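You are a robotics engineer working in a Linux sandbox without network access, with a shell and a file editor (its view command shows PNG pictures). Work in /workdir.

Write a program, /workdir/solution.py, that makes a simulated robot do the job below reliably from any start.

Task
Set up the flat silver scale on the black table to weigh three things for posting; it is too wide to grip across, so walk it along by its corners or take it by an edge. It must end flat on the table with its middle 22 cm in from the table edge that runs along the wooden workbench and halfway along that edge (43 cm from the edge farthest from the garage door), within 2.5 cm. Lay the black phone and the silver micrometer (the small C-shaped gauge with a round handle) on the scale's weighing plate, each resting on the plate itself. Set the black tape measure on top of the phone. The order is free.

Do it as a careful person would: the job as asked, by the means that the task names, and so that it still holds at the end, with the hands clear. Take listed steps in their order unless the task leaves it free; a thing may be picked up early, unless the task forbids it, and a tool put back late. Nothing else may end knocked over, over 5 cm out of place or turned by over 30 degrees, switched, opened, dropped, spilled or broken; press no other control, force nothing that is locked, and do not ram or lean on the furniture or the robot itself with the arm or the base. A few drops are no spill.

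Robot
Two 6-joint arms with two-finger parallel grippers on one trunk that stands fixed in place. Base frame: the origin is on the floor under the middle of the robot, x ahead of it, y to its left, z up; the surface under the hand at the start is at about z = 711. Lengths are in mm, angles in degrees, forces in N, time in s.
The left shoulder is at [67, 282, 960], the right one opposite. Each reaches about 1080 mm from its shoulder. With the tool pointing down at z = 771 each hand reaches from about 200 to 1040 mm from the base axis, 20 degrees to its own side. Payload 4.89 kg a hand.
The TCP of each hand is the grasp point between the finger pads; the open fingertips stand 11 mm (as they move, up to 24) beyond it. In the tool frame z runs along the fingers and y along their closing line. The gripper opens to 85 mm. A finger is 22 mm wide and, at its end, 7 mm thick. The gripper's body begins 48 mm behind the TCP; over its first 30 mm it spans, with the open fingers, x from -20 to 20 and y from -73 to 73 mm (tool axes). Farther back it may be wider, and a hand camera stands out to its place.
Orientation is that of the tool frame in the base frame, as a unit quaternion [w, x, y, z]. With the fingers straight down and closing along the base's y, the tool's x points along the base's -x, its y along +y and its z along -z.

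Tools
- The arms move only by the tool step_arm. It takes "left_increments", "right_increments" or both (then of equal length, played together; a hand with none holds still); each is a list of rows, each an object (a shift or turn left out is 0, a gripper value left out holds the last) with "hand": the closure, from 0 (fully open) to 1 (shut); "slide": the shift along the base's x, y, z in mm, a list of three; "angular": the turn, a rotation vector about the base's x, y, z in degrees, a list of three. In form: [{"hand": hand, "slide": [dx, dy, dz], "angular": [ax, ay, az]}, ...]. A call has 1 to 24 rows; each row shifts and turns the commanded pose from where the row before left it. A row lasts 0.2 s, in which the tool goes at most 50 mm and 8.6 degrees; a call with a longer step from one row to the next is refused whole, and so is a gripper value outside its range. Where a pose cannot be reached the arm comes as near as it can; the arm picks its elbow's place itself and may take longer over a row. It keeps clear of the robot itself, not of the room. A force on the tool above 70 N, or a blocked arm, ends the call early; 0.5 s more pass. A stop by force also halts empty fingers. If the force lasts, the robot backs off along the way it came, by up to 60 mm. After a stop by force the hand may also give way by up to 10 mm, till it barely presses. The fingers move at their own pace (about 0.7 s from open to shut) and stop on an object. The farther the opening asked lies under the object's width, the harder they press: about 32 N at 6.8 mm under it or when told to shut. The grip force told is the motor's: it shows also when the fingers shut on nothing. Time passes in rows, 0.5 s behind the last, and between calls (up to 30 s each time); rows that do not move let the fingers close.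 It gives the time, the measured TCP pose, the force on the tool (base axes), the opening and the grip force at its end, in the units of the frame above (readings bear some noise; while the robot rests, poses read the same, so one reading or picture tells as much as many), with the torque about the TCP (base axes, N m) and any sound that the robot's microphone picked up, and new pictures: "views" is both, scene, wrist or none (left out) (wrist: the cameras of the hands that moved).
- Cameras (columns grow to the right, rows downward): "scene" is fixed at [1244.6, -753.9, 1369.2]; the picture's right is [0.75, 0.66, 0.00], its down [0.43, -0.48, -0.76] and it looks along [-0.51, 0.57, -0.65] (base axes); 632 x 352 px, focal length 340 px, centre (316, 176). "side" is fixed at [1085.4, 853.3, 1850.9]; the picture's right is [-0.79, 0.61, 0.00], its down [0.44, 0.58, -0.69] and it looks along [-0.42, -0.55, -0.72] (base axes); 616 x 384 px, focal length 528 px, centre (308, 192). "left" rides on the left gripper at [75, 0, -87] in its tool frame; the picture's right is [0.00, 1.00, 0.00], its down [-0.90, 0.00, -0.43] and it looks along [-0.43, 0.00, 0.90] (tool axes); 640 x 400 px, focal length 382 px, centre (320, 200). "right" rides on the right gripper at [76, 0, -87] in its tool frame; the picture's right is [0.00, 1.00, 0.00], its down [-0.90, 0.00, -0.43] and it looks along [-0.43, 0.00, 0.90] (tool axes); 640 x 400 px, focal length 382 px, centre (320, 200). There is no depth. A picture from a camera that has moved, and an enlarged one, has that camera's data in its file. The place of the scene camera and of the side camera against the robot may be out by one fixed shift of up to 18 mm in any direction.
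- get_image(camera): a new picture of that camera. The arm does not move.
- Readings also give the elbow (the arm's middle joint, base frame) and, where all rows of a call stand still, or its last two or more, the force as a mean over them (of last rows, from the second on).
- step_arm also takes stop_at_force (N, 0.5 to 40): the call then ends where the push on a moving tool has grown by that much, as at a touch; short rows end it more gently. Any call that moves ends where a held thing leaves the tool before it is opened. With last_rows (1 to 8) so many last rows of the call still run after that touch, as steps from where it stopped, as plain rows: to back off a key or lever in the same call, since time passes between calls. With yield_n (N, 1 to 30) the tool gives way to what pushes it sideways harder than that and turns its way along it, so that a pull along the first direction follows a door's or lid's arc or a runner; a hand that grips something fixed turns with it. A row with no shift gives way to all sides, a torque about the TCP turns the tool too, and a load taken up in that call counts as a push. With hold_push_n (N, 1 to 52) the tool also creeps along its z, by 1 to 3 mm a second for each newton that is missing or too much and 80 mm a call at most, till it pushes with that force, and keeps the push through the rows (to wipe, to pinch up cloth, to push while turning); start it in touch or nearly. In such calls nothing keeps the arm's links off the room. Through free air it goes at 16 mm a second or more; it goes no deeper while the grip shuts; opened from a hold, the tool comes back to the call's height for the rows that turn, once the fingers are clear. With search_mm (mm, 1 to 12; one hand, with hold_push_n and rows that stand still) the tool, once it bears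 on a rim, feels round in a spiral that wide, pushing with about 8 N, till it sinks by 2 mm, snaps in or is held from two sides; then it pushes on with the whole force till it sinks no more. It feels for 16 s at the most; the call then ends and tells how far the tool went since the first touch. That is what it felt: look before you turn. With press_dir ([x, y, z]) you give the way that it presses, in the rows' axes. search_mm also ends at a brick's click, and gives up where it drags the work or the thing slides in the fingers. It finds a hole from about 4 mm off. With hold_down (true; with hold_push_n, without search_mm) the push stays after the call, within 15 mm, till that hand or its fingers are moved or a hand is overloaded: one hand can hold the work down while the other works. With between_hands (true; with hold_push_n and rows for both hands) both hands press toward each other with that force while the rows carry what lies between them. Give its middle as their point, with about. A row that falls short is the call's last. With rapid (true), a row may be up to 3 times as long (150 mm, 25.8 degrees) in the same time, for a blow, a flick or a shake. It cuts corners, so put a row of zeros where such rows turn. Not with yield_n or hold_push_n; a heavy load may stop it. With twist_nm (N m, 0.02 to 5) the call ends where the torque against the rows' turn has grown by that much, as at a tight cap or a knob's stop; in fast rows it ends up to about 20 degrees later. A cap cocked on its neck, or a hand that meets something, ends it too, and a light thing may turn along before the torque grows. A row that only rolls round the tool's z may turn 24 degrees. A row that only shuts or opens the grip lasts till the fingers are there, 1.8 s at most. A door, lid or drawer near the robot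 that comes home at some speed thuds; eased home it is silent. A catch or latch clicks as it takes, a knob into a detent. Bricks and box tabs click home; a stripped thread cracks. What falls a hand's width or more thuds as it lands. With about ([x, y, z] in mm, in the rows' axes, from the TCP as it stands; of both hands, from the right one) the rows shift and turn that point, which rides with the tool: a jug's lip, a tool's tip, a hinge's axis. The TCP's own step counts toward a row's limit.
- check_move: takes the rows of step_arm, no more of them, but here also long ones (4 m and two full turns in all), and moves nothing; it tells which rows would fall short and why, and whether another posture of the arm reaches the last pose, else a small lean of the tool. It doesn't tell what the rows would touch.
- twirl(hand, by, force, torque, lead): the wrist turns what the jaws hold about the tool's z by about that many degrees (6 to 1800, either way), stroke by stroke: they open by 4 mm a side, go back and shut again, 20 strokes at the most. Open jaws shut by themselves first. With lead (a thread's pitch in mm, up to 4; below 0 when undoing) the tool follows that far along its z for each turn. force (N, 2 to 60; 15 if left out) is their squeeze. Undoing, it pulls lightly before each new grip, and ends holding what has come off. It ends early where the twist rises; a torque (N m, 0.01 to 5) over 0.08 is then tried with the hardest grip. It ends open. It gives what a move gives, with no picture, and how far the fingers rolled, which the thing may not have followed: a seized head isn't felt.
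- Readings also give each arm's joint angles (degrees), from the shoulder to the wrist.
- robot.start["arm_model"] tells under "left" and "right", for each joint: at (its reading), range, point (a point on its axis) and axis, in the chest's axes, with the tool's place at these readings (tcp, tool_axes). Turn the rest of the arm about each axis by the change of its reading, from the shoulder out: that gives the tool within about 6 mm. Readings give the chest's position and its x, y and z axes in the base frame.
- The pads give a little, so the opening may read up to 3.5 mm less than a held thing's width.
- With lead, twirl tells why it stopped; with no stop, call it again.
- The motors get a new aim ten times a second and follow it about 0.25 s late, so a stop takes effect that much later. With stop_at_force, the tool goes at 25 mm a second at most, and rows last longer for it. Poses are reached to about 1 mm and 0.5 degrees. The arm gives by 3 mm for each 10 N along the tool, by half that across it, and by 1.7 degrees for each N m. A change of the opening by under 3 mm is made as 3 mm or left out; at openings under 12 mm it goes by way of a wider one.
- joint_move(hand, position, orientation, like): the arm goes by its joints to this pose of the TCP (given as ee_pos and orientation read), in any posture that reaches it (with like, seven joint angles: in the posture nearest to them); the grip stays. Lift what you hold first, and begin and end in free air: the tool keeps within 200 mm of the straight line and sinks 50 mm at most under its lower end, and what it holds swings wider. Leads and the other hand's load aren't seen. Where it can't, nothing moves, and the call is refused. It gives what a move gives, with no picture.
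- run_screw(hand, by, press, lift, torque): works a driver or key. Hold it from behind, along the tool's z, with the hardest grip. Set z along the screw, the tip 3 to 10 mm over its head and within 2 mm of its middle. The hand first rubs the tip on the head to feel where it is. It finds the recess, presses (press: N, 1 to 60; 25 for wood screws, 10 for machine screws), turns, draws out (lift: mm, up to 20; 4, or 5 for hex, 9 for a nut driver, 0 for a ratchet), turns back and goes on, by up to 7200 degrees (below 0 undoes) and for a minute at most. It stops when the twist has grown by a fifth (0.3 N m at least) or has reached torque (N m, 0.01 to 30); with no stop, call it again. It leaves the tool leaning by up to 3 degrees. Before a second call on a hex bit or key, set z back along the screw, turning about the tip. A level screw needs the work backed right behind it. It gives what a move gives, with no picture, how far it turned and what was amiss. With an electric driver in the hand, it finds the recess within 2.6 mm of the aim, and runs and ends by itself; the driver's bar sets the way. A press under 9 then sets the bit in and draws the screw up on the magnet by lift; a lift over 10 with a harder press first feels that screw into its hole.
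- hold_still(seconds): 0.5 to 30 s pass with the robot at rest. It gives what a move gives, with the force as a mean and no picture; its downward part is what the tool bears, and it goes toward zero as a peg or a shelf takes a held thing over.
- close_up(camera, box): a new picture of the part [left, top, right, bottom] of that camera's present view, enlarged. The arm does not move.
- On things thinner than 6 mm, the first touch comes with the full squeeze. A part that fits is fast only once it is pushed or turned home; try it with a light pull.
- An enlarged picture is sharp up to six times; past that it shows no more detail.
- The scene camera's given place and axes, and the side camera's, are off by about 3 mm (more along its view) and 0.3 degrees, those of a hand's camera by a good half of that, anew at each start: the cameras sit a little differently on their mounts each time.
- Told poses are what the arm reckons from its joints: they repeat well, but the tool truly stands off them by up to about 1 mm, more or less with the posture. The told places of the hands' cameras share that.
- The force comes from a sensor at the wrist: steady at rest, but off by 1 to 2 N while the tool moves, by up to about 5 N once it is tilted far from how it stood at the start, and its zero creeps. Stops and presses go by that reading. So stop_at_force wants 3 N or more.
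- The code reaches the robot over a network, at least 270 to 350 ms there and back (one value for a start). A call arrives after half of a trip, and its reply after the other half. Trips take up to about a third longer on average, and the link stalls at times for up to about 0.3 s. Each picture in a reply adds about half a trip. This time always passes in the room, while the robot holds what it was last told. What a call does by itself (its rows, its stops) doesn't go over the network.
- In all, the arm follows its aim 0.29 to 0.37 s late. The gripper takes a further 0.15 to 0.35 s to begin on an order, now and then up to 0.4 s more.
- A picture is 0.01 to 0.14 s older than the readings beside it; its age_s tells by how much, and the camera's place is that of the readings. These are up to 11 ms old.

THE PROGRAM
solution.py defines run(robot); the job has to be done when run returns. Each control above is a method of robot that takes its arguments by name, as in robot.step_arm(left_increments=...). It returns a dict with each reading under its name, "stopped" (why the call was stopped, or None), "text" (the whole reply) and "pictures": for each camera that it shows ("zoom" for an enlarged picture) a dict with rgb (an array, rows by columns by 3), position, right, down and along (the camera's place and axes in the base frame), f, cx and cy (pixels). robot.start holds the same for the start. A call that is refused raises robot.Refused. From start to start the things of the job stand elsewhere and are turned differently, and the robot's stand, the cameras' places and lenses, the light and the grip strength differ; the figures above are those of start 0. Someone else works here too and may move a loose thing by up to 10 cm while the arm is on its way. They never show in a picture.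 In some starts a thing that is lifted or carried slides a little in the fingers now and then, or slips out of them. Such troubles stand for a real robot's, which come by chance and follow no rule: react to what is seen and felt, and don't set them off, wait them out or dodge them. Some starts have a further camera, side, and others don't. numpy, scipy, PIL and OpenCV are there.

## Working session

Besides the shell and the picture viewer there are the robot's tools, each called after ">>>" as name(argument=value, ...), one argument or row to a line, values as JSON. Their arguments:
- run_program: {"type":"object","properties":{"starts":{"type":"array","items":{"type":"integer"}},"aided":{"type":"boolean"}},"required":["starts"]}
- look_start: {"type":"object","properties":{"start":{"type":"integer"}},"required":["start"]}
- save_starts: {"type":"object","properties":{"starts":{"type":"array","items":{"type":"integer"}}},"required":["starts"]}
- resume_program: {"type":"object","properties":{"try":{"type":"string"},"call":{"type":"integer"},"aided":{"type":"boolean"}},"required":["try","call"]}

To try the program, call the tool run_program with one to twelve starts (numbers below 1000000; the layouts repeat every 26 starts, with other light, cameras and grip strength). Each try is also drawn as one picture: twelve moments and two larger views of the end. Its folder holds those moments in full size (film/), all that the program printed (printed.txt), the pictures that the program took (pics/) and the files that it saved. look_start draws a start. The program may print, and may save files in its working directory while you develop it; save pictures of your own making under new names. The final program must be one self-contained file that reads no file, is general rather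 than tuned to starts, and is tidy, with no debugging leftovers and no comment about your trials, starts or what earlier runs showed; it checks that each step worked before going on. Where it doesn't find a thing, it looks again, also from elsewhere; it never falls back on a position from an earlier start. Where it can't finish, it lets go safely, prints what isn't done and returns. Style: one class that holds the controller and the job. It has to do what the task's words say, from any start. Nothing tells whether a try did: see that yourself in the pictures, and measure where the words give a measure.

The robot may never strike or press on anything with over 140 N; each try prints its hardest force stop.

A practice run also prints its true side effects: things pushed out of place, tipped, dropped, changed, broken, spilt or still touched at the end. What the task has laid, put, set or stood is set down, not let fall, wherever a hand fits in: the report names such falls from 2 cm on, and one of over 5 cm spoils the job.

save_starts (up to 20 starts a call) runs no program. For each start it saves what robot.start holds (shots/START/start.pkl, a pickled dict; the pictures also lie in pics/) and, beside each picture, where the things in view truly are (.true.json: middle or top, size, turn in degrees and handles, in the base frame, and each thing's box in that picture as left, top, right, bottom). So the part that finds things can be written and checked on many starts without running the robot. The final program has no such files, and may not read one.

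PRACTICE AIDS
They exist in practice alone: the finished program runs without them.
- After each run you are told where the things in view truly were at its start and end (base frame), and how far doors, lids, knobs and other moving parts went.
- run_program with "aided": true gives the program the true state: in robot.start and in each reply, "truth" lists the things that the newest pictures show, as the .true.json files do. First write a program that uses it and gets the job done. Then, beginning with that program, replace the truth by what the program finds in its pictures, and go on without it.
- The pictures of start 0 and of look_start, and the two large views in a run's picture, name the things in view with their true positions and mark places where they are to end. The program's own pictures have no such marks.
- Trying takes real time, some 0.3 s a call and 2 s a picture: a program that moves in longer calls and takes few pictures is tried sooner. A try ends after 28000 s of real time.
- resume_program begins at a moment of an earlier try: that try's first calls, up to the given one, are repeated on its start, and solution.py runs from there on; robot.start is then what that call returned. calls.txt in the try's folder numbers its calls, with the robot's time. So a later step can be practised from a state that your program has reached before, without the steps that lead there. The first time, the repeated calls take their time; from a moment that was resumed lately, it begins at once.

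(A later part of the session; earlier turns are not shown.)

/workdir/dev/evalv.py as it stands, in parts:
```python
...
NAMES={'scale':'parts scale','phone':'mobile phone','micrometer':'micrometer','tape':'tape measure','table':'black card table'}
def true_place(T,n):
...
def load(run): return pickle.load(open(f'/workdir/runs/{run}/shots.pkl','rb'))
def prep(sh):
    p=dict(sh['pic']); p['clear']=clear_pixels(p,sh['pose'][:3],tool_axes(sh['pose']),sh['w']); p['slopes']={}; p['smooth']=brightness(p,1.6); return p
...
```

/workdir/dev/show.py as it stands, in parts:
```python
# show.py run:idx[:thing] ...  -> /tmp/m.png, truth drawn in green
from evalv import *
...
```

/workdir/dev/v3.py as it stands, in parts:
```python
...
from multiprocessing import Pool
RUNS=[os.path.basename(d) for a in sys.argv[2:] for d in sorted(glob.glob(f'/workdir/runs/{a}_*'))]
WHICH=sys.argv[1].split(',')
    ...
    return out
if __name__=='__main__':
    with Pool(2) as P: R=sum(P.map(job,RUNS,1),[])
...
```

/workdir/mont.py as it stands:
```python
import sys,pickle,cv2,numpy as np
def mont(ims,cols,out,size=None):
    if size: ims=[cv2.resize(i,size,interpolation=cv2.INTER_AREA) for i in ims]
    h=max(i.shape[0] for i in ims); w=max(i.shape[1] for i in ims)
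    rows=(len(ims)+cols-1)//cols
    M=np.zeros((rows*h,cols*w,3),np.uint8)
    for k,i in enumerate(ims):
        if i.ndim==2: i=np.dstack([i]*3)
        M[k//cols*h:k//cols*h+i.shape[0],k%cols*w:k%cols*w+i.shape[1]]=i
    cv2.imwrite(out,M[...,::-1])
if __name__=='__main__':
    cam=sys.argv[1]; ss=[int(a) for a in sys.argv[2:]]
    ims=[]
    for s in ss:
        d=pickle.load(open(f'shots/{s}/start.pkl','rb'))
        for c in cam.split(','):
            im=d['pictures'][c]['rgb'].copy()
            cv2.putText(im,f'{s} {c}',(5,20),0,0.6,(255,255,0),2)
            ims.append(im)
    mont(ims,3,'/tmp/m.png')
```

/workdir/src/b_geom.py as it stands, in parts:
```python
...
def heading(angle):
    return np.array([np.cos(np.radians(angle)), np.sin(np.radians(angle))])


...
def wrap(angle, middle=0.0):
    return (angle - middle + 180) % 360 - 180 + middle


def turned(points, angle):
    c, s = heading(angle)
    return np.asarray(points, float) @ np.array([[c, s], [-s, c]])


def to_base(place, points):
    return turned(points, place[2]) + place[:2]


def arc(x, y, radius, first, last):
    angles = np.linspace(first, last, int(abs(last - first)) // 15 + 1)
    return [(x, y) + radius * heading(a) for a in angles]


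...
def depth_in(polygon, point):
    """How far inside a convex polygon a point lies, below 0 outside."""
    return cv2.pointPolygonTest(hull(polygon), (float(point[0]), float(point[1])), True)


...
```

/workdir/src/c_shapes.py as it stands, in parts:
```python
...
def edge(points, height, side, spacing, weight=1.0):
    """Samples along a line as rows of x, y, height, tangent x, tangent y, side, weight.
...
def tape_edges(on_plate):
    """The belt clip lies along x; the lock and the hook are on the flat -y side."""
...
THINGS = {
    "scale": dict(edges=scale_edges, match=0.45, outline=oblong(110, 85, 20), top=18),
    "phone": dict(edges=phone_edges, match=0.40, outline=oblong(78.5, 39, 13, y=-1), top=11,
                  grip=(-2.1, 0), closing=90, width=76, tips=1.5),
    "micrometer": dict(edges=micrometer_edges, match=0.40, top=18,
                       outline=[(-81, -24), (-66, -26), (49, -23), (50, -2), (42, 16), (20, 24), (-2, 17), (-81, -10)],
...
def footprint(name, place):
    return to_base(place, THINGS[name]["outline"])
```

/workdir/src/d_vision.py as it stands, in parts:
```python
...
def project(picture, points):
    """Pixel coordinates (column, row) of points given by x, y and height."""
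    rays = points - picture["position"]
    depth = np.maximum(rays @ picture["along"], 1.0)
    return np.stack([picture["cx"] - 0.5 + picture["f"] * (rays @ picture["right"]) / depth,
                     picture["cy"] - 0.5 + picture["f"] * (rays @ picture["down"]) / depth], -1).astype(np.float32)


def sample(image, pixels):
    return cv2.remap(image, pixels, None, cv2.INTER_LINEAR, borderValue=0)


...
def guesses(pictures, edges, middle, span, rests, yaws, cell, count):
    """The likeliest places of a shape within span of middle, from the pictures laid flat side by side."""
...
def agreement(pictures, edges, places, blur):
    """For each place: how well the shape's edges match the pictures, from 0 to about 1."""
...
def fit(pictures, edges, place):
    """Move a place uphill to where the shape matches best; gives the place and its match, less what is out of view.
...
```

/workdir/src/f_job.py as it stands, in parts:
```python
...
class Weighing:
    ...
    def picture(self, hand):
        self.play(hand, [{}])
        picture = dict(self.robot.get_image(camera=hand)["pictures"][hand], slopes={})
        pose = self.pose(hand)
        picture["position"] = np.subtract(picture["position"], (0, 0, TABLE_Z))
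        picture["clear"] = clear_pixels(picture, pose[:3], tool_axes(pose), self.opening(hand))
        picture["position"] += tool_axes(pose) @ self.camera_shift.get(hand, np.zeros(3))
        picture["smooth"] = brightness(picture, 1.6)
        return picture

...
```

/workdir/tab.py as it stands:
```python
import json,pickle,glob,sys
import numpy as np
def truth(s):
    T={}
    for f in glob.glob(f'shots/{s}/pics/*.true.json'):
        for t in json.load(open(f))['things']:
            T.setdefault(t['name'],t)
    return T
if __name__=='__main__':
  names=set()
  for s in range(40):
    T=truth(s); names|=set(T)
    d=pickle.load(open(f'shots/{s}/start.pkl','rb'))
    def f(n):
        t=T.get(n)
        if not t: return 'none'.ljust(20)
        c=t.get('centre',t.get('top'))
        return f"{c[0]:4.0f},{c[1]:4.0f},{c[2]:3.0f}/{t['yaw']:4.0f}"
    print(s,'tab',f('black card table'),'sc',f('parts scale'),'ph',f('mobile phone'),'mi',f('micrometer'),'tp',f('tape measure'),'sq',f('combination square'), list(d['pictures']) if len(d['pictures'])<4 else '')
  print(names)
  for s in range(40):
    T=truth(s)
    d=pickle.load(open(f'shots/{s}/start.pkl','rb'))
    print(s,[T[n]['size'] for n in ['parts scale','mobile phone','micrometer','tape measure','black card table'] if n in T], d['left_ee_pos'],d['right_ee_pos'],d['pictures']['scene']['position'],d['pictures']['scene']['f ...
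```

```bash
cd /workdir/dev; cat > crop.py <<'E'
# crop.py run:idx ... -> centre crops
from evalv import *
ims=[]; C={}
for a in sys.argv[1:]:
    r,i=a.split(':'); S=C.setdefault(r,None) or load(r); C[r]=S; sh=S[int(i)]
    im=(255*(sh['pic']['rgb'][80:320,180:460]/255.)**.7).astype(np.uint8); im=cv2.resize(im,None,fx=1.5,fy=1.5,interpolation=cv2.INTER_CUBIC)
    cv2.putText(im,f'{r[4:]} {i} {sh["tag"]}',(5,18),0,.55,(255,255,0),2); ims.append(im)
n=4; ims+=[ims[0]*0]*(-len(ims)%n)
cv2.imwrite('/tmp/m.png',np.vstack([np.hstack(ims[k:k+n]) for k in range(0,len(ims),n)])[...,::-1])
E
python3 crop.py 018_start4:{13,16,25,26} 018_start5:{11,15} 018_start10:{27,31,32,40} 018_start16:{35,37}; python3 -c "
from evalv import *
S=load('018_start10'); print(S[32]['truth']['micrometer']); print(S[40]['truth']['tape measure'])"
```

```text
{'name': 'micrometer', 'centre': [542.0, 217.0, 723.0], 'size': [100.0, 48.0, 13.0], 'yaw': 30.0, 'tilt': 28, 'foot_top_z': [698.0, 747.0]}
{'name': 'tape measure', 'centre': [638.0, 23.0, 736.0], 'size': [56.0, 54.0, 33.0], 'yaw': -179.0, 'tilt': 19, 'foot_top_z': [711.0, 760.0]}
```

View /tmp/m.png

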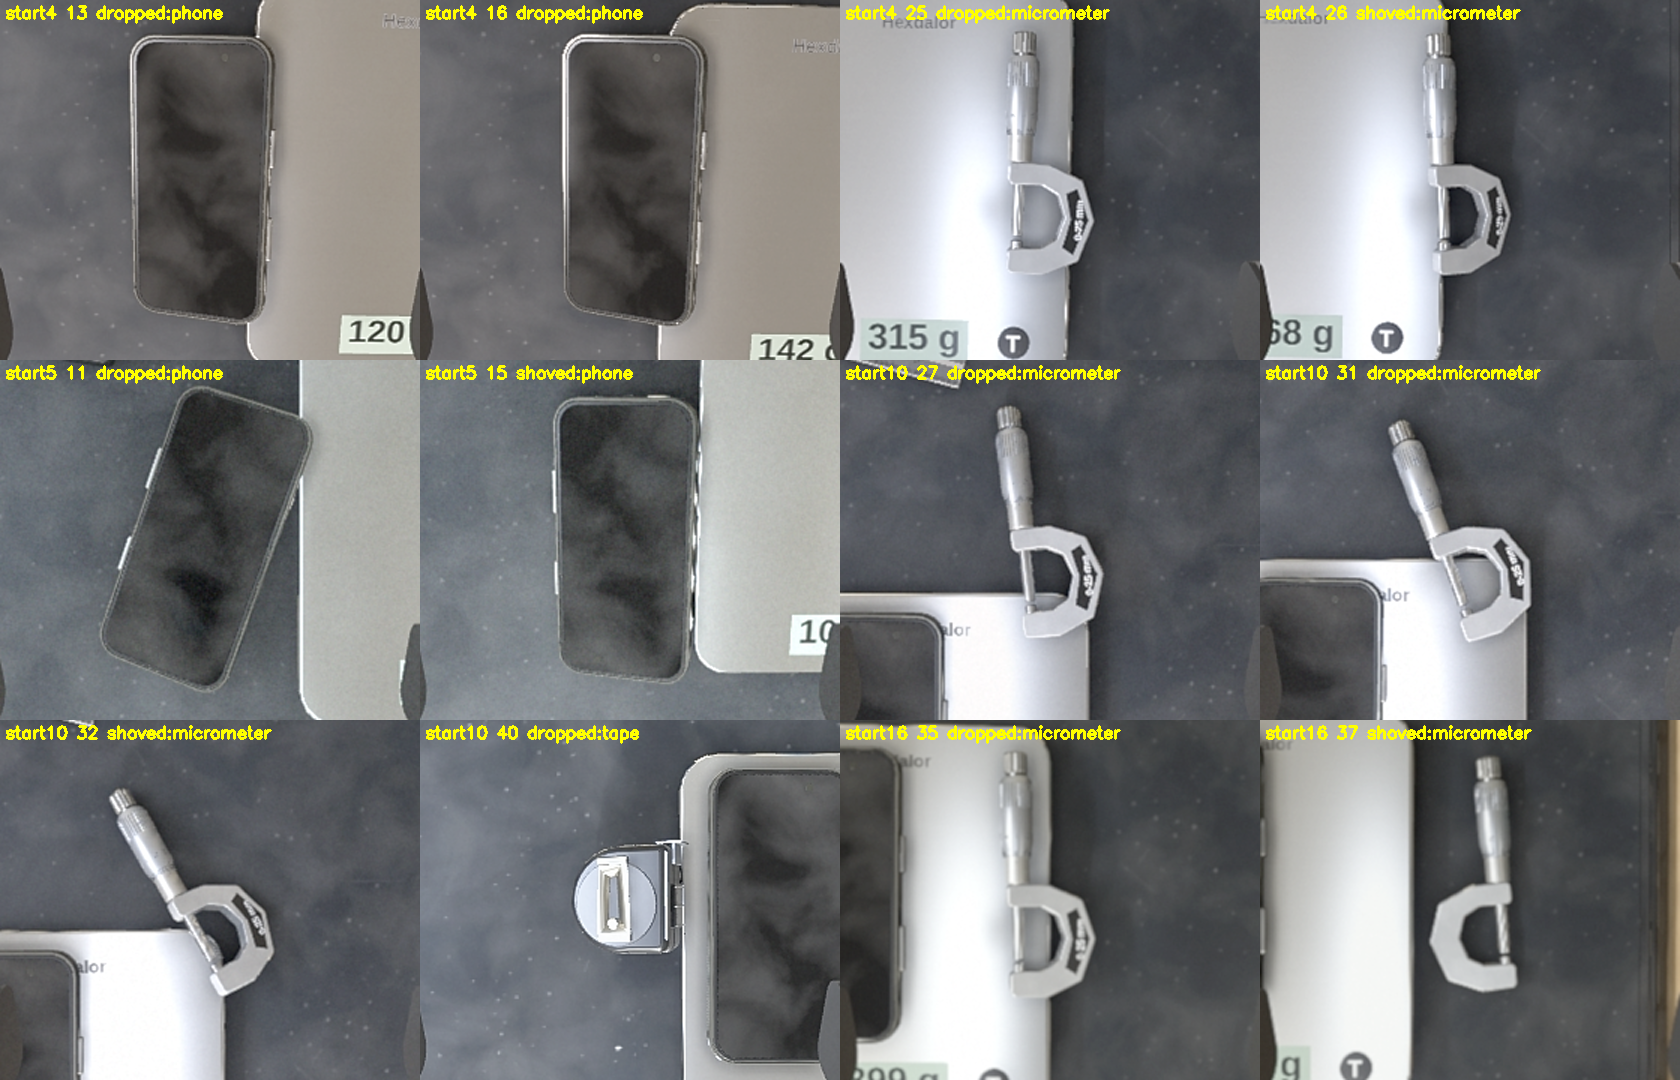

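```bash
cd /workdir/dev; cat > v4.py <<'E'
from evalv import *
def separation(one,other):
    return min((((other@heading(a)).max()-(one@heading(a)).min()),a) for a in range(0,360,5))
def tilted(edges,place,out,t,outline):
    u=turned(heading(out),-place[2]); e=edges.copy(); s=-(e[:,:2]@u); lvl=np.median(e[:,2]); c,sn=heading(t)
    e[:,:2]-=np.outer(s*c-(e[:,2]-lvl)*sn-s,u); e[:,2]=(s+(np.array(outline)@u).max())*sn+e[:,2]*c
    return e
def mixed(n,place,plate):
    A,B=THINGS[n]['edges'](False),THINGS[n]['edges'](True)
    on=lambda e: np.array([depth_in(plate,p)>0 for p in to_base(place,e[:,:2])])
    return np.vstack([A[~on(A)],B[on(B)]])
for r in sorted(glob.glob('/workdir/runs/018_*')):
    r=os.path.basename(r)
    for i,sh in enumerate(load(r)):
        if not sh['tag'].startswith(('dropped','shoved')): continue
        n=sh['tag'].split(':')[1]; tilt=sh['truth'][NAMES[n]]['tilt']
        if tilt<4 or tilt>60: continue
        p=prep(sh); tp=true_place(sh['truth'],n); tp[3]=0; plate=footprint('scale',true_place(sh['truth'],'scale'))
        row=f'{r[4:]}:{i} {n[:5]} tilt {tilt} '
        for h in (0,18):
            e=THINGS[n]['edges'](h>0); G=guesses([p],e,tp,130,h,np.arange(0,180 if n=='phone' else 360,6 if n=='tape' else 3),2.0,4)
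            C=[fit([p],e,g) for g in G]; ok=[norm((c[0]-tp)[:2])<12 and abs(wrap(2*(c[0]-tp)[2]))<20 for c in C]
            row+=f'| h{h} '+' '.join(f'{"*" if o else ""}{c[1]*100:.0f}' for c,o in zip(C,ok))
        d,out=separation(footprint(n,tp),plate); row+=' || '
        for t in (0,10,20,30):
            pl,m=fit([p],tilted(mixed(n,tp,plate),tp,out,t,THINGS[n]['outline']),tp); row+=f'{m*100:.0f} '
        print(row)
E
python3 v4.py
```

```text
start10:11 phone tilt 7 | h0 *50 *50 *50 30| h18 *40 27 30 28 || 50 58 37 35 
start10:14 phone tilt 7 | h0 *54 37 *40 35| h18 *42 31 31 29 || 55 61 51 41 
start10:16 phone tilt 9 | h0 *52 32 *38 32| h18 *45 *41 31 29 || 55 60 50 37 
start10:27 micro tilt 8 | h0 *67 23 26 28| h18 *65 23 21 19 || 67 73 63 53 
start10:31 micro tilt 13 | h0 *57 26 25 25| h18 *61 23 22 20 || 60 60 54 44 
start10:32 micro tilt 28 | h0 *63 28 29 20| h18 *50 21 *27 19 || 62 61 61 57 
start10:40 tape tilt 19 | h0 *31 *26 20 21| h18 *32 *27 29 23 || 36 26 36 34 
start10:43 tape tilt 19 | h0 *29 *24 28 20| h18 *33 *22 25 22 || 36 35 36 33 
start10:46 tape tilt 19 | h0 *31 *26 20 27| h18 *37 *27 30 24 || 37 37 37 34 
start16:11 phone tilt 13 | h0 *58 39 *42 37| h18 *48 39 *48 *39 || 56 62 57 48 
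start16:12 phone tilt 12 | h0 *60 *34 42 41| h18 *42 41 43 *41 || 60 66 54 37 
start16:16 phone tilt 14 | h0 *55 41 40 *41| h18 *56 44 *49 *56 || 53 61 60 46 
start16:35 micro tilt 12 | h0 *31 23 19 21| h18 *49 *28 22 23 || 43 46 47 44 
start4:13 phone tilt 16 | h0 *47 *62 *35 *62| h18 *53 *51 38 *53 || 63 64 55 55 
start4:16 phone tilt 19 | h0 *52 46 *50 *33| h18 *55 *51 *43 *41 || 60 60 56 60 
start4:25 micro tilt 7 | h0 *39 22 20 28| h18 *52 23 23 21 || 51 52 53 46 
start4:26 micro tilt 29 | h0 *45 27 21 17| h18 *40 *31 *30 21 || 46 49 51 61 
start4:27 micro tilt 29 | h0 *46 27 21 18| h18 *40 *32 21 *30 || 45 49 49 62 
start5:11 phone tilt 9 | h0 *51 *38 36 35| h18 39 *40 37 35 || 52 58 54 35 
start5:13 phone tilt 13 | h0 *50 *45 *45 *50| h18 *44 *41 34 31 || 58 61 56 46 
start5:14 phone tilt 14 | h0 *50 *38 *38 31| h18 *43 *38 34 *38 || 49 55 50 40 
start5:15 phone tilt 14 | h0 *50 *38 *38 32| h18 *43 *37 31 *47 || 50 55 49 41 
start6:11 phone tilt 15 | h0 *43 *43 *43 *42| h18 *45 *45 39 *34 || 61 63 55 55 
start6:12 phone tilt 14 | h0 *57 44 *41 44| h18 *51 *46 39 *33 || 57 66 55 34 
start6:13 phone tilt 14 | h0 *57 45 44 40| h18 *51 *47 41 *47 || 57 68 58 33 
```

```bash
cd /workdir/dev; cat > v5.py <<'E'
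from evalv import *
from multiprocessing import Pool
RUNS=[os.path.basename(d) for a in ('014','015','018') for d in sorted(glob.glob(f'/workdir/runs/{a}_*'))]
def parts():
    case = arc(1, -1, 26.7, 0, 180) + arc(-21.5, -23, 4, 180, 270) + arc(24.5, -23, 4, 270, 360) + [(27.7, -1)]
    clip = [(-20, -9.2), (22.8, -8.4), (22.8, 7), (-20, 7.6), (-20, -9.2)]
    slot = [(-8, -3.8), (12.5, -2.6), (12.5, 1), (-8, 2)]
    return dict(case=edge(case, 26, 0, 2.5),caseS=edge(case, 26, -1, 2.5), clip=edge(clip, 32, 1, 2),clip0=edge(clip, 32, 0, 2), slot=edge(slot, 32, -1, 2),
      lab=np.vstack([edge(arc(-1, -1, 21.3, 30, 150), 28.5, 0, 2.5),edge(arc(-1, -1, 21.3, 210, 330), 28.5, 0, 2.5)]),
      labS=np.vstack([edge(arc(-1, -1, 21.3, 30, 150), 28.5, 1, 2.5),edge(arc(-1, -1, 21.3, 210, 330), 28.5, 1, 2.5)]),
      hook=edge([(30.4, -32), (30.4, -20)], 20, 0, 2), hook2=edge([(18, -29.3), (28, -29.3)], 20, 0, 2))
PT=parts()
def job(r):
    out=[]
    for i,sh in enumerate(load(r)[:55]):
        if not sh['tag'].startswith(('view','dropped','shoved','placed')): continue
        p=prep(sh); tp=true_place(sh['truth'],'tape'); e=tape_edges(0)
        if np.isnan(tp[0]) or sample(p['clear'],project(p,np.c_[to_base(tp,e[:,:2]),tp[3]+e[:,2]])[None]).mean()<.95: continue
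        tilt=sh['truth']['tape measure']['tilt']
        if tilt>5: tp[3]=8
        mid=(p['position']-p['along']*p['position'][2]/p['along'][2])[:2]
        for g in guesses([p],e,mid,.7*p['position'][2],tp[3],np.arange(0,360,6),2.0,5):
            pl,m=fit([p],e,g); d=norm((pl-tp)[:2]); a=abs(wrap((pl-tp)[2]))
            kind='false' if d>25 else ('tilt' if tilt>5 else 'true') if d<10 and a<12 else 'near'
            out.append((kind,m,[agreement([p],q,pl[None],0.9)[0] for q in PT.values()]))
    return out
if __name__=='__main__':
    with Pool(2) as P: R=sum(P.map(job,RUNS,1),[])
    pickle.dump(R,open('/tmp/v5.pkl','wb')); print(list(PT),[len(v) for v in PT.values()])
    for k in ('true','tilt','near','false'):
        X=np.array([[x[1]]+x[2] for x in R if x[0]==k]); print(k,len(X),np.round(X.mean(0),2),np.round(X.std(0),2))
E
time python3 v5.py
```

```text
['case', 'caseS', 'clip', 'clip0', 'slot', 'lab', 'labS', 'hook', 'hook2'] [74, 74, 59, 59, 22, 36, 36, 6, 5]
true 138 [ 0.51  0.32 -0.    0.5   0.48  0.57  0.35  0.34  0.3   0.34] [0.1  0.09 0.17 0.2  0.18 0.21 0.13 0.16 0.31 0.26]
tilt 6 [ 0.32  0.33 -0.07  0.42  0.35 -0.26  0.29  0.08  0.13  0.55] [0.05 0.09 0.05 0.05 0.04 0.17 0.12 0.32 0.08 0.15]
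near 79 [0.27 0.19 0.06 0.31 0.24 0.32 0.15 0.02 0.14 0.16] [0.06 0.06 0.11 0.16 0.17 0.22 0.06 0.12 0.25 0.3 ]
false 297 [ 0.23  0.15  0.02  0.21  0.17  0.02  0.09 -0.04  0.21  0.15] [0.04 0.11 0.17 0.18 0.13 0.19 0.09 0.15 0.32 0.23]
real	0m14.446s
user	0m27.043s
sys	0m1.015s
```

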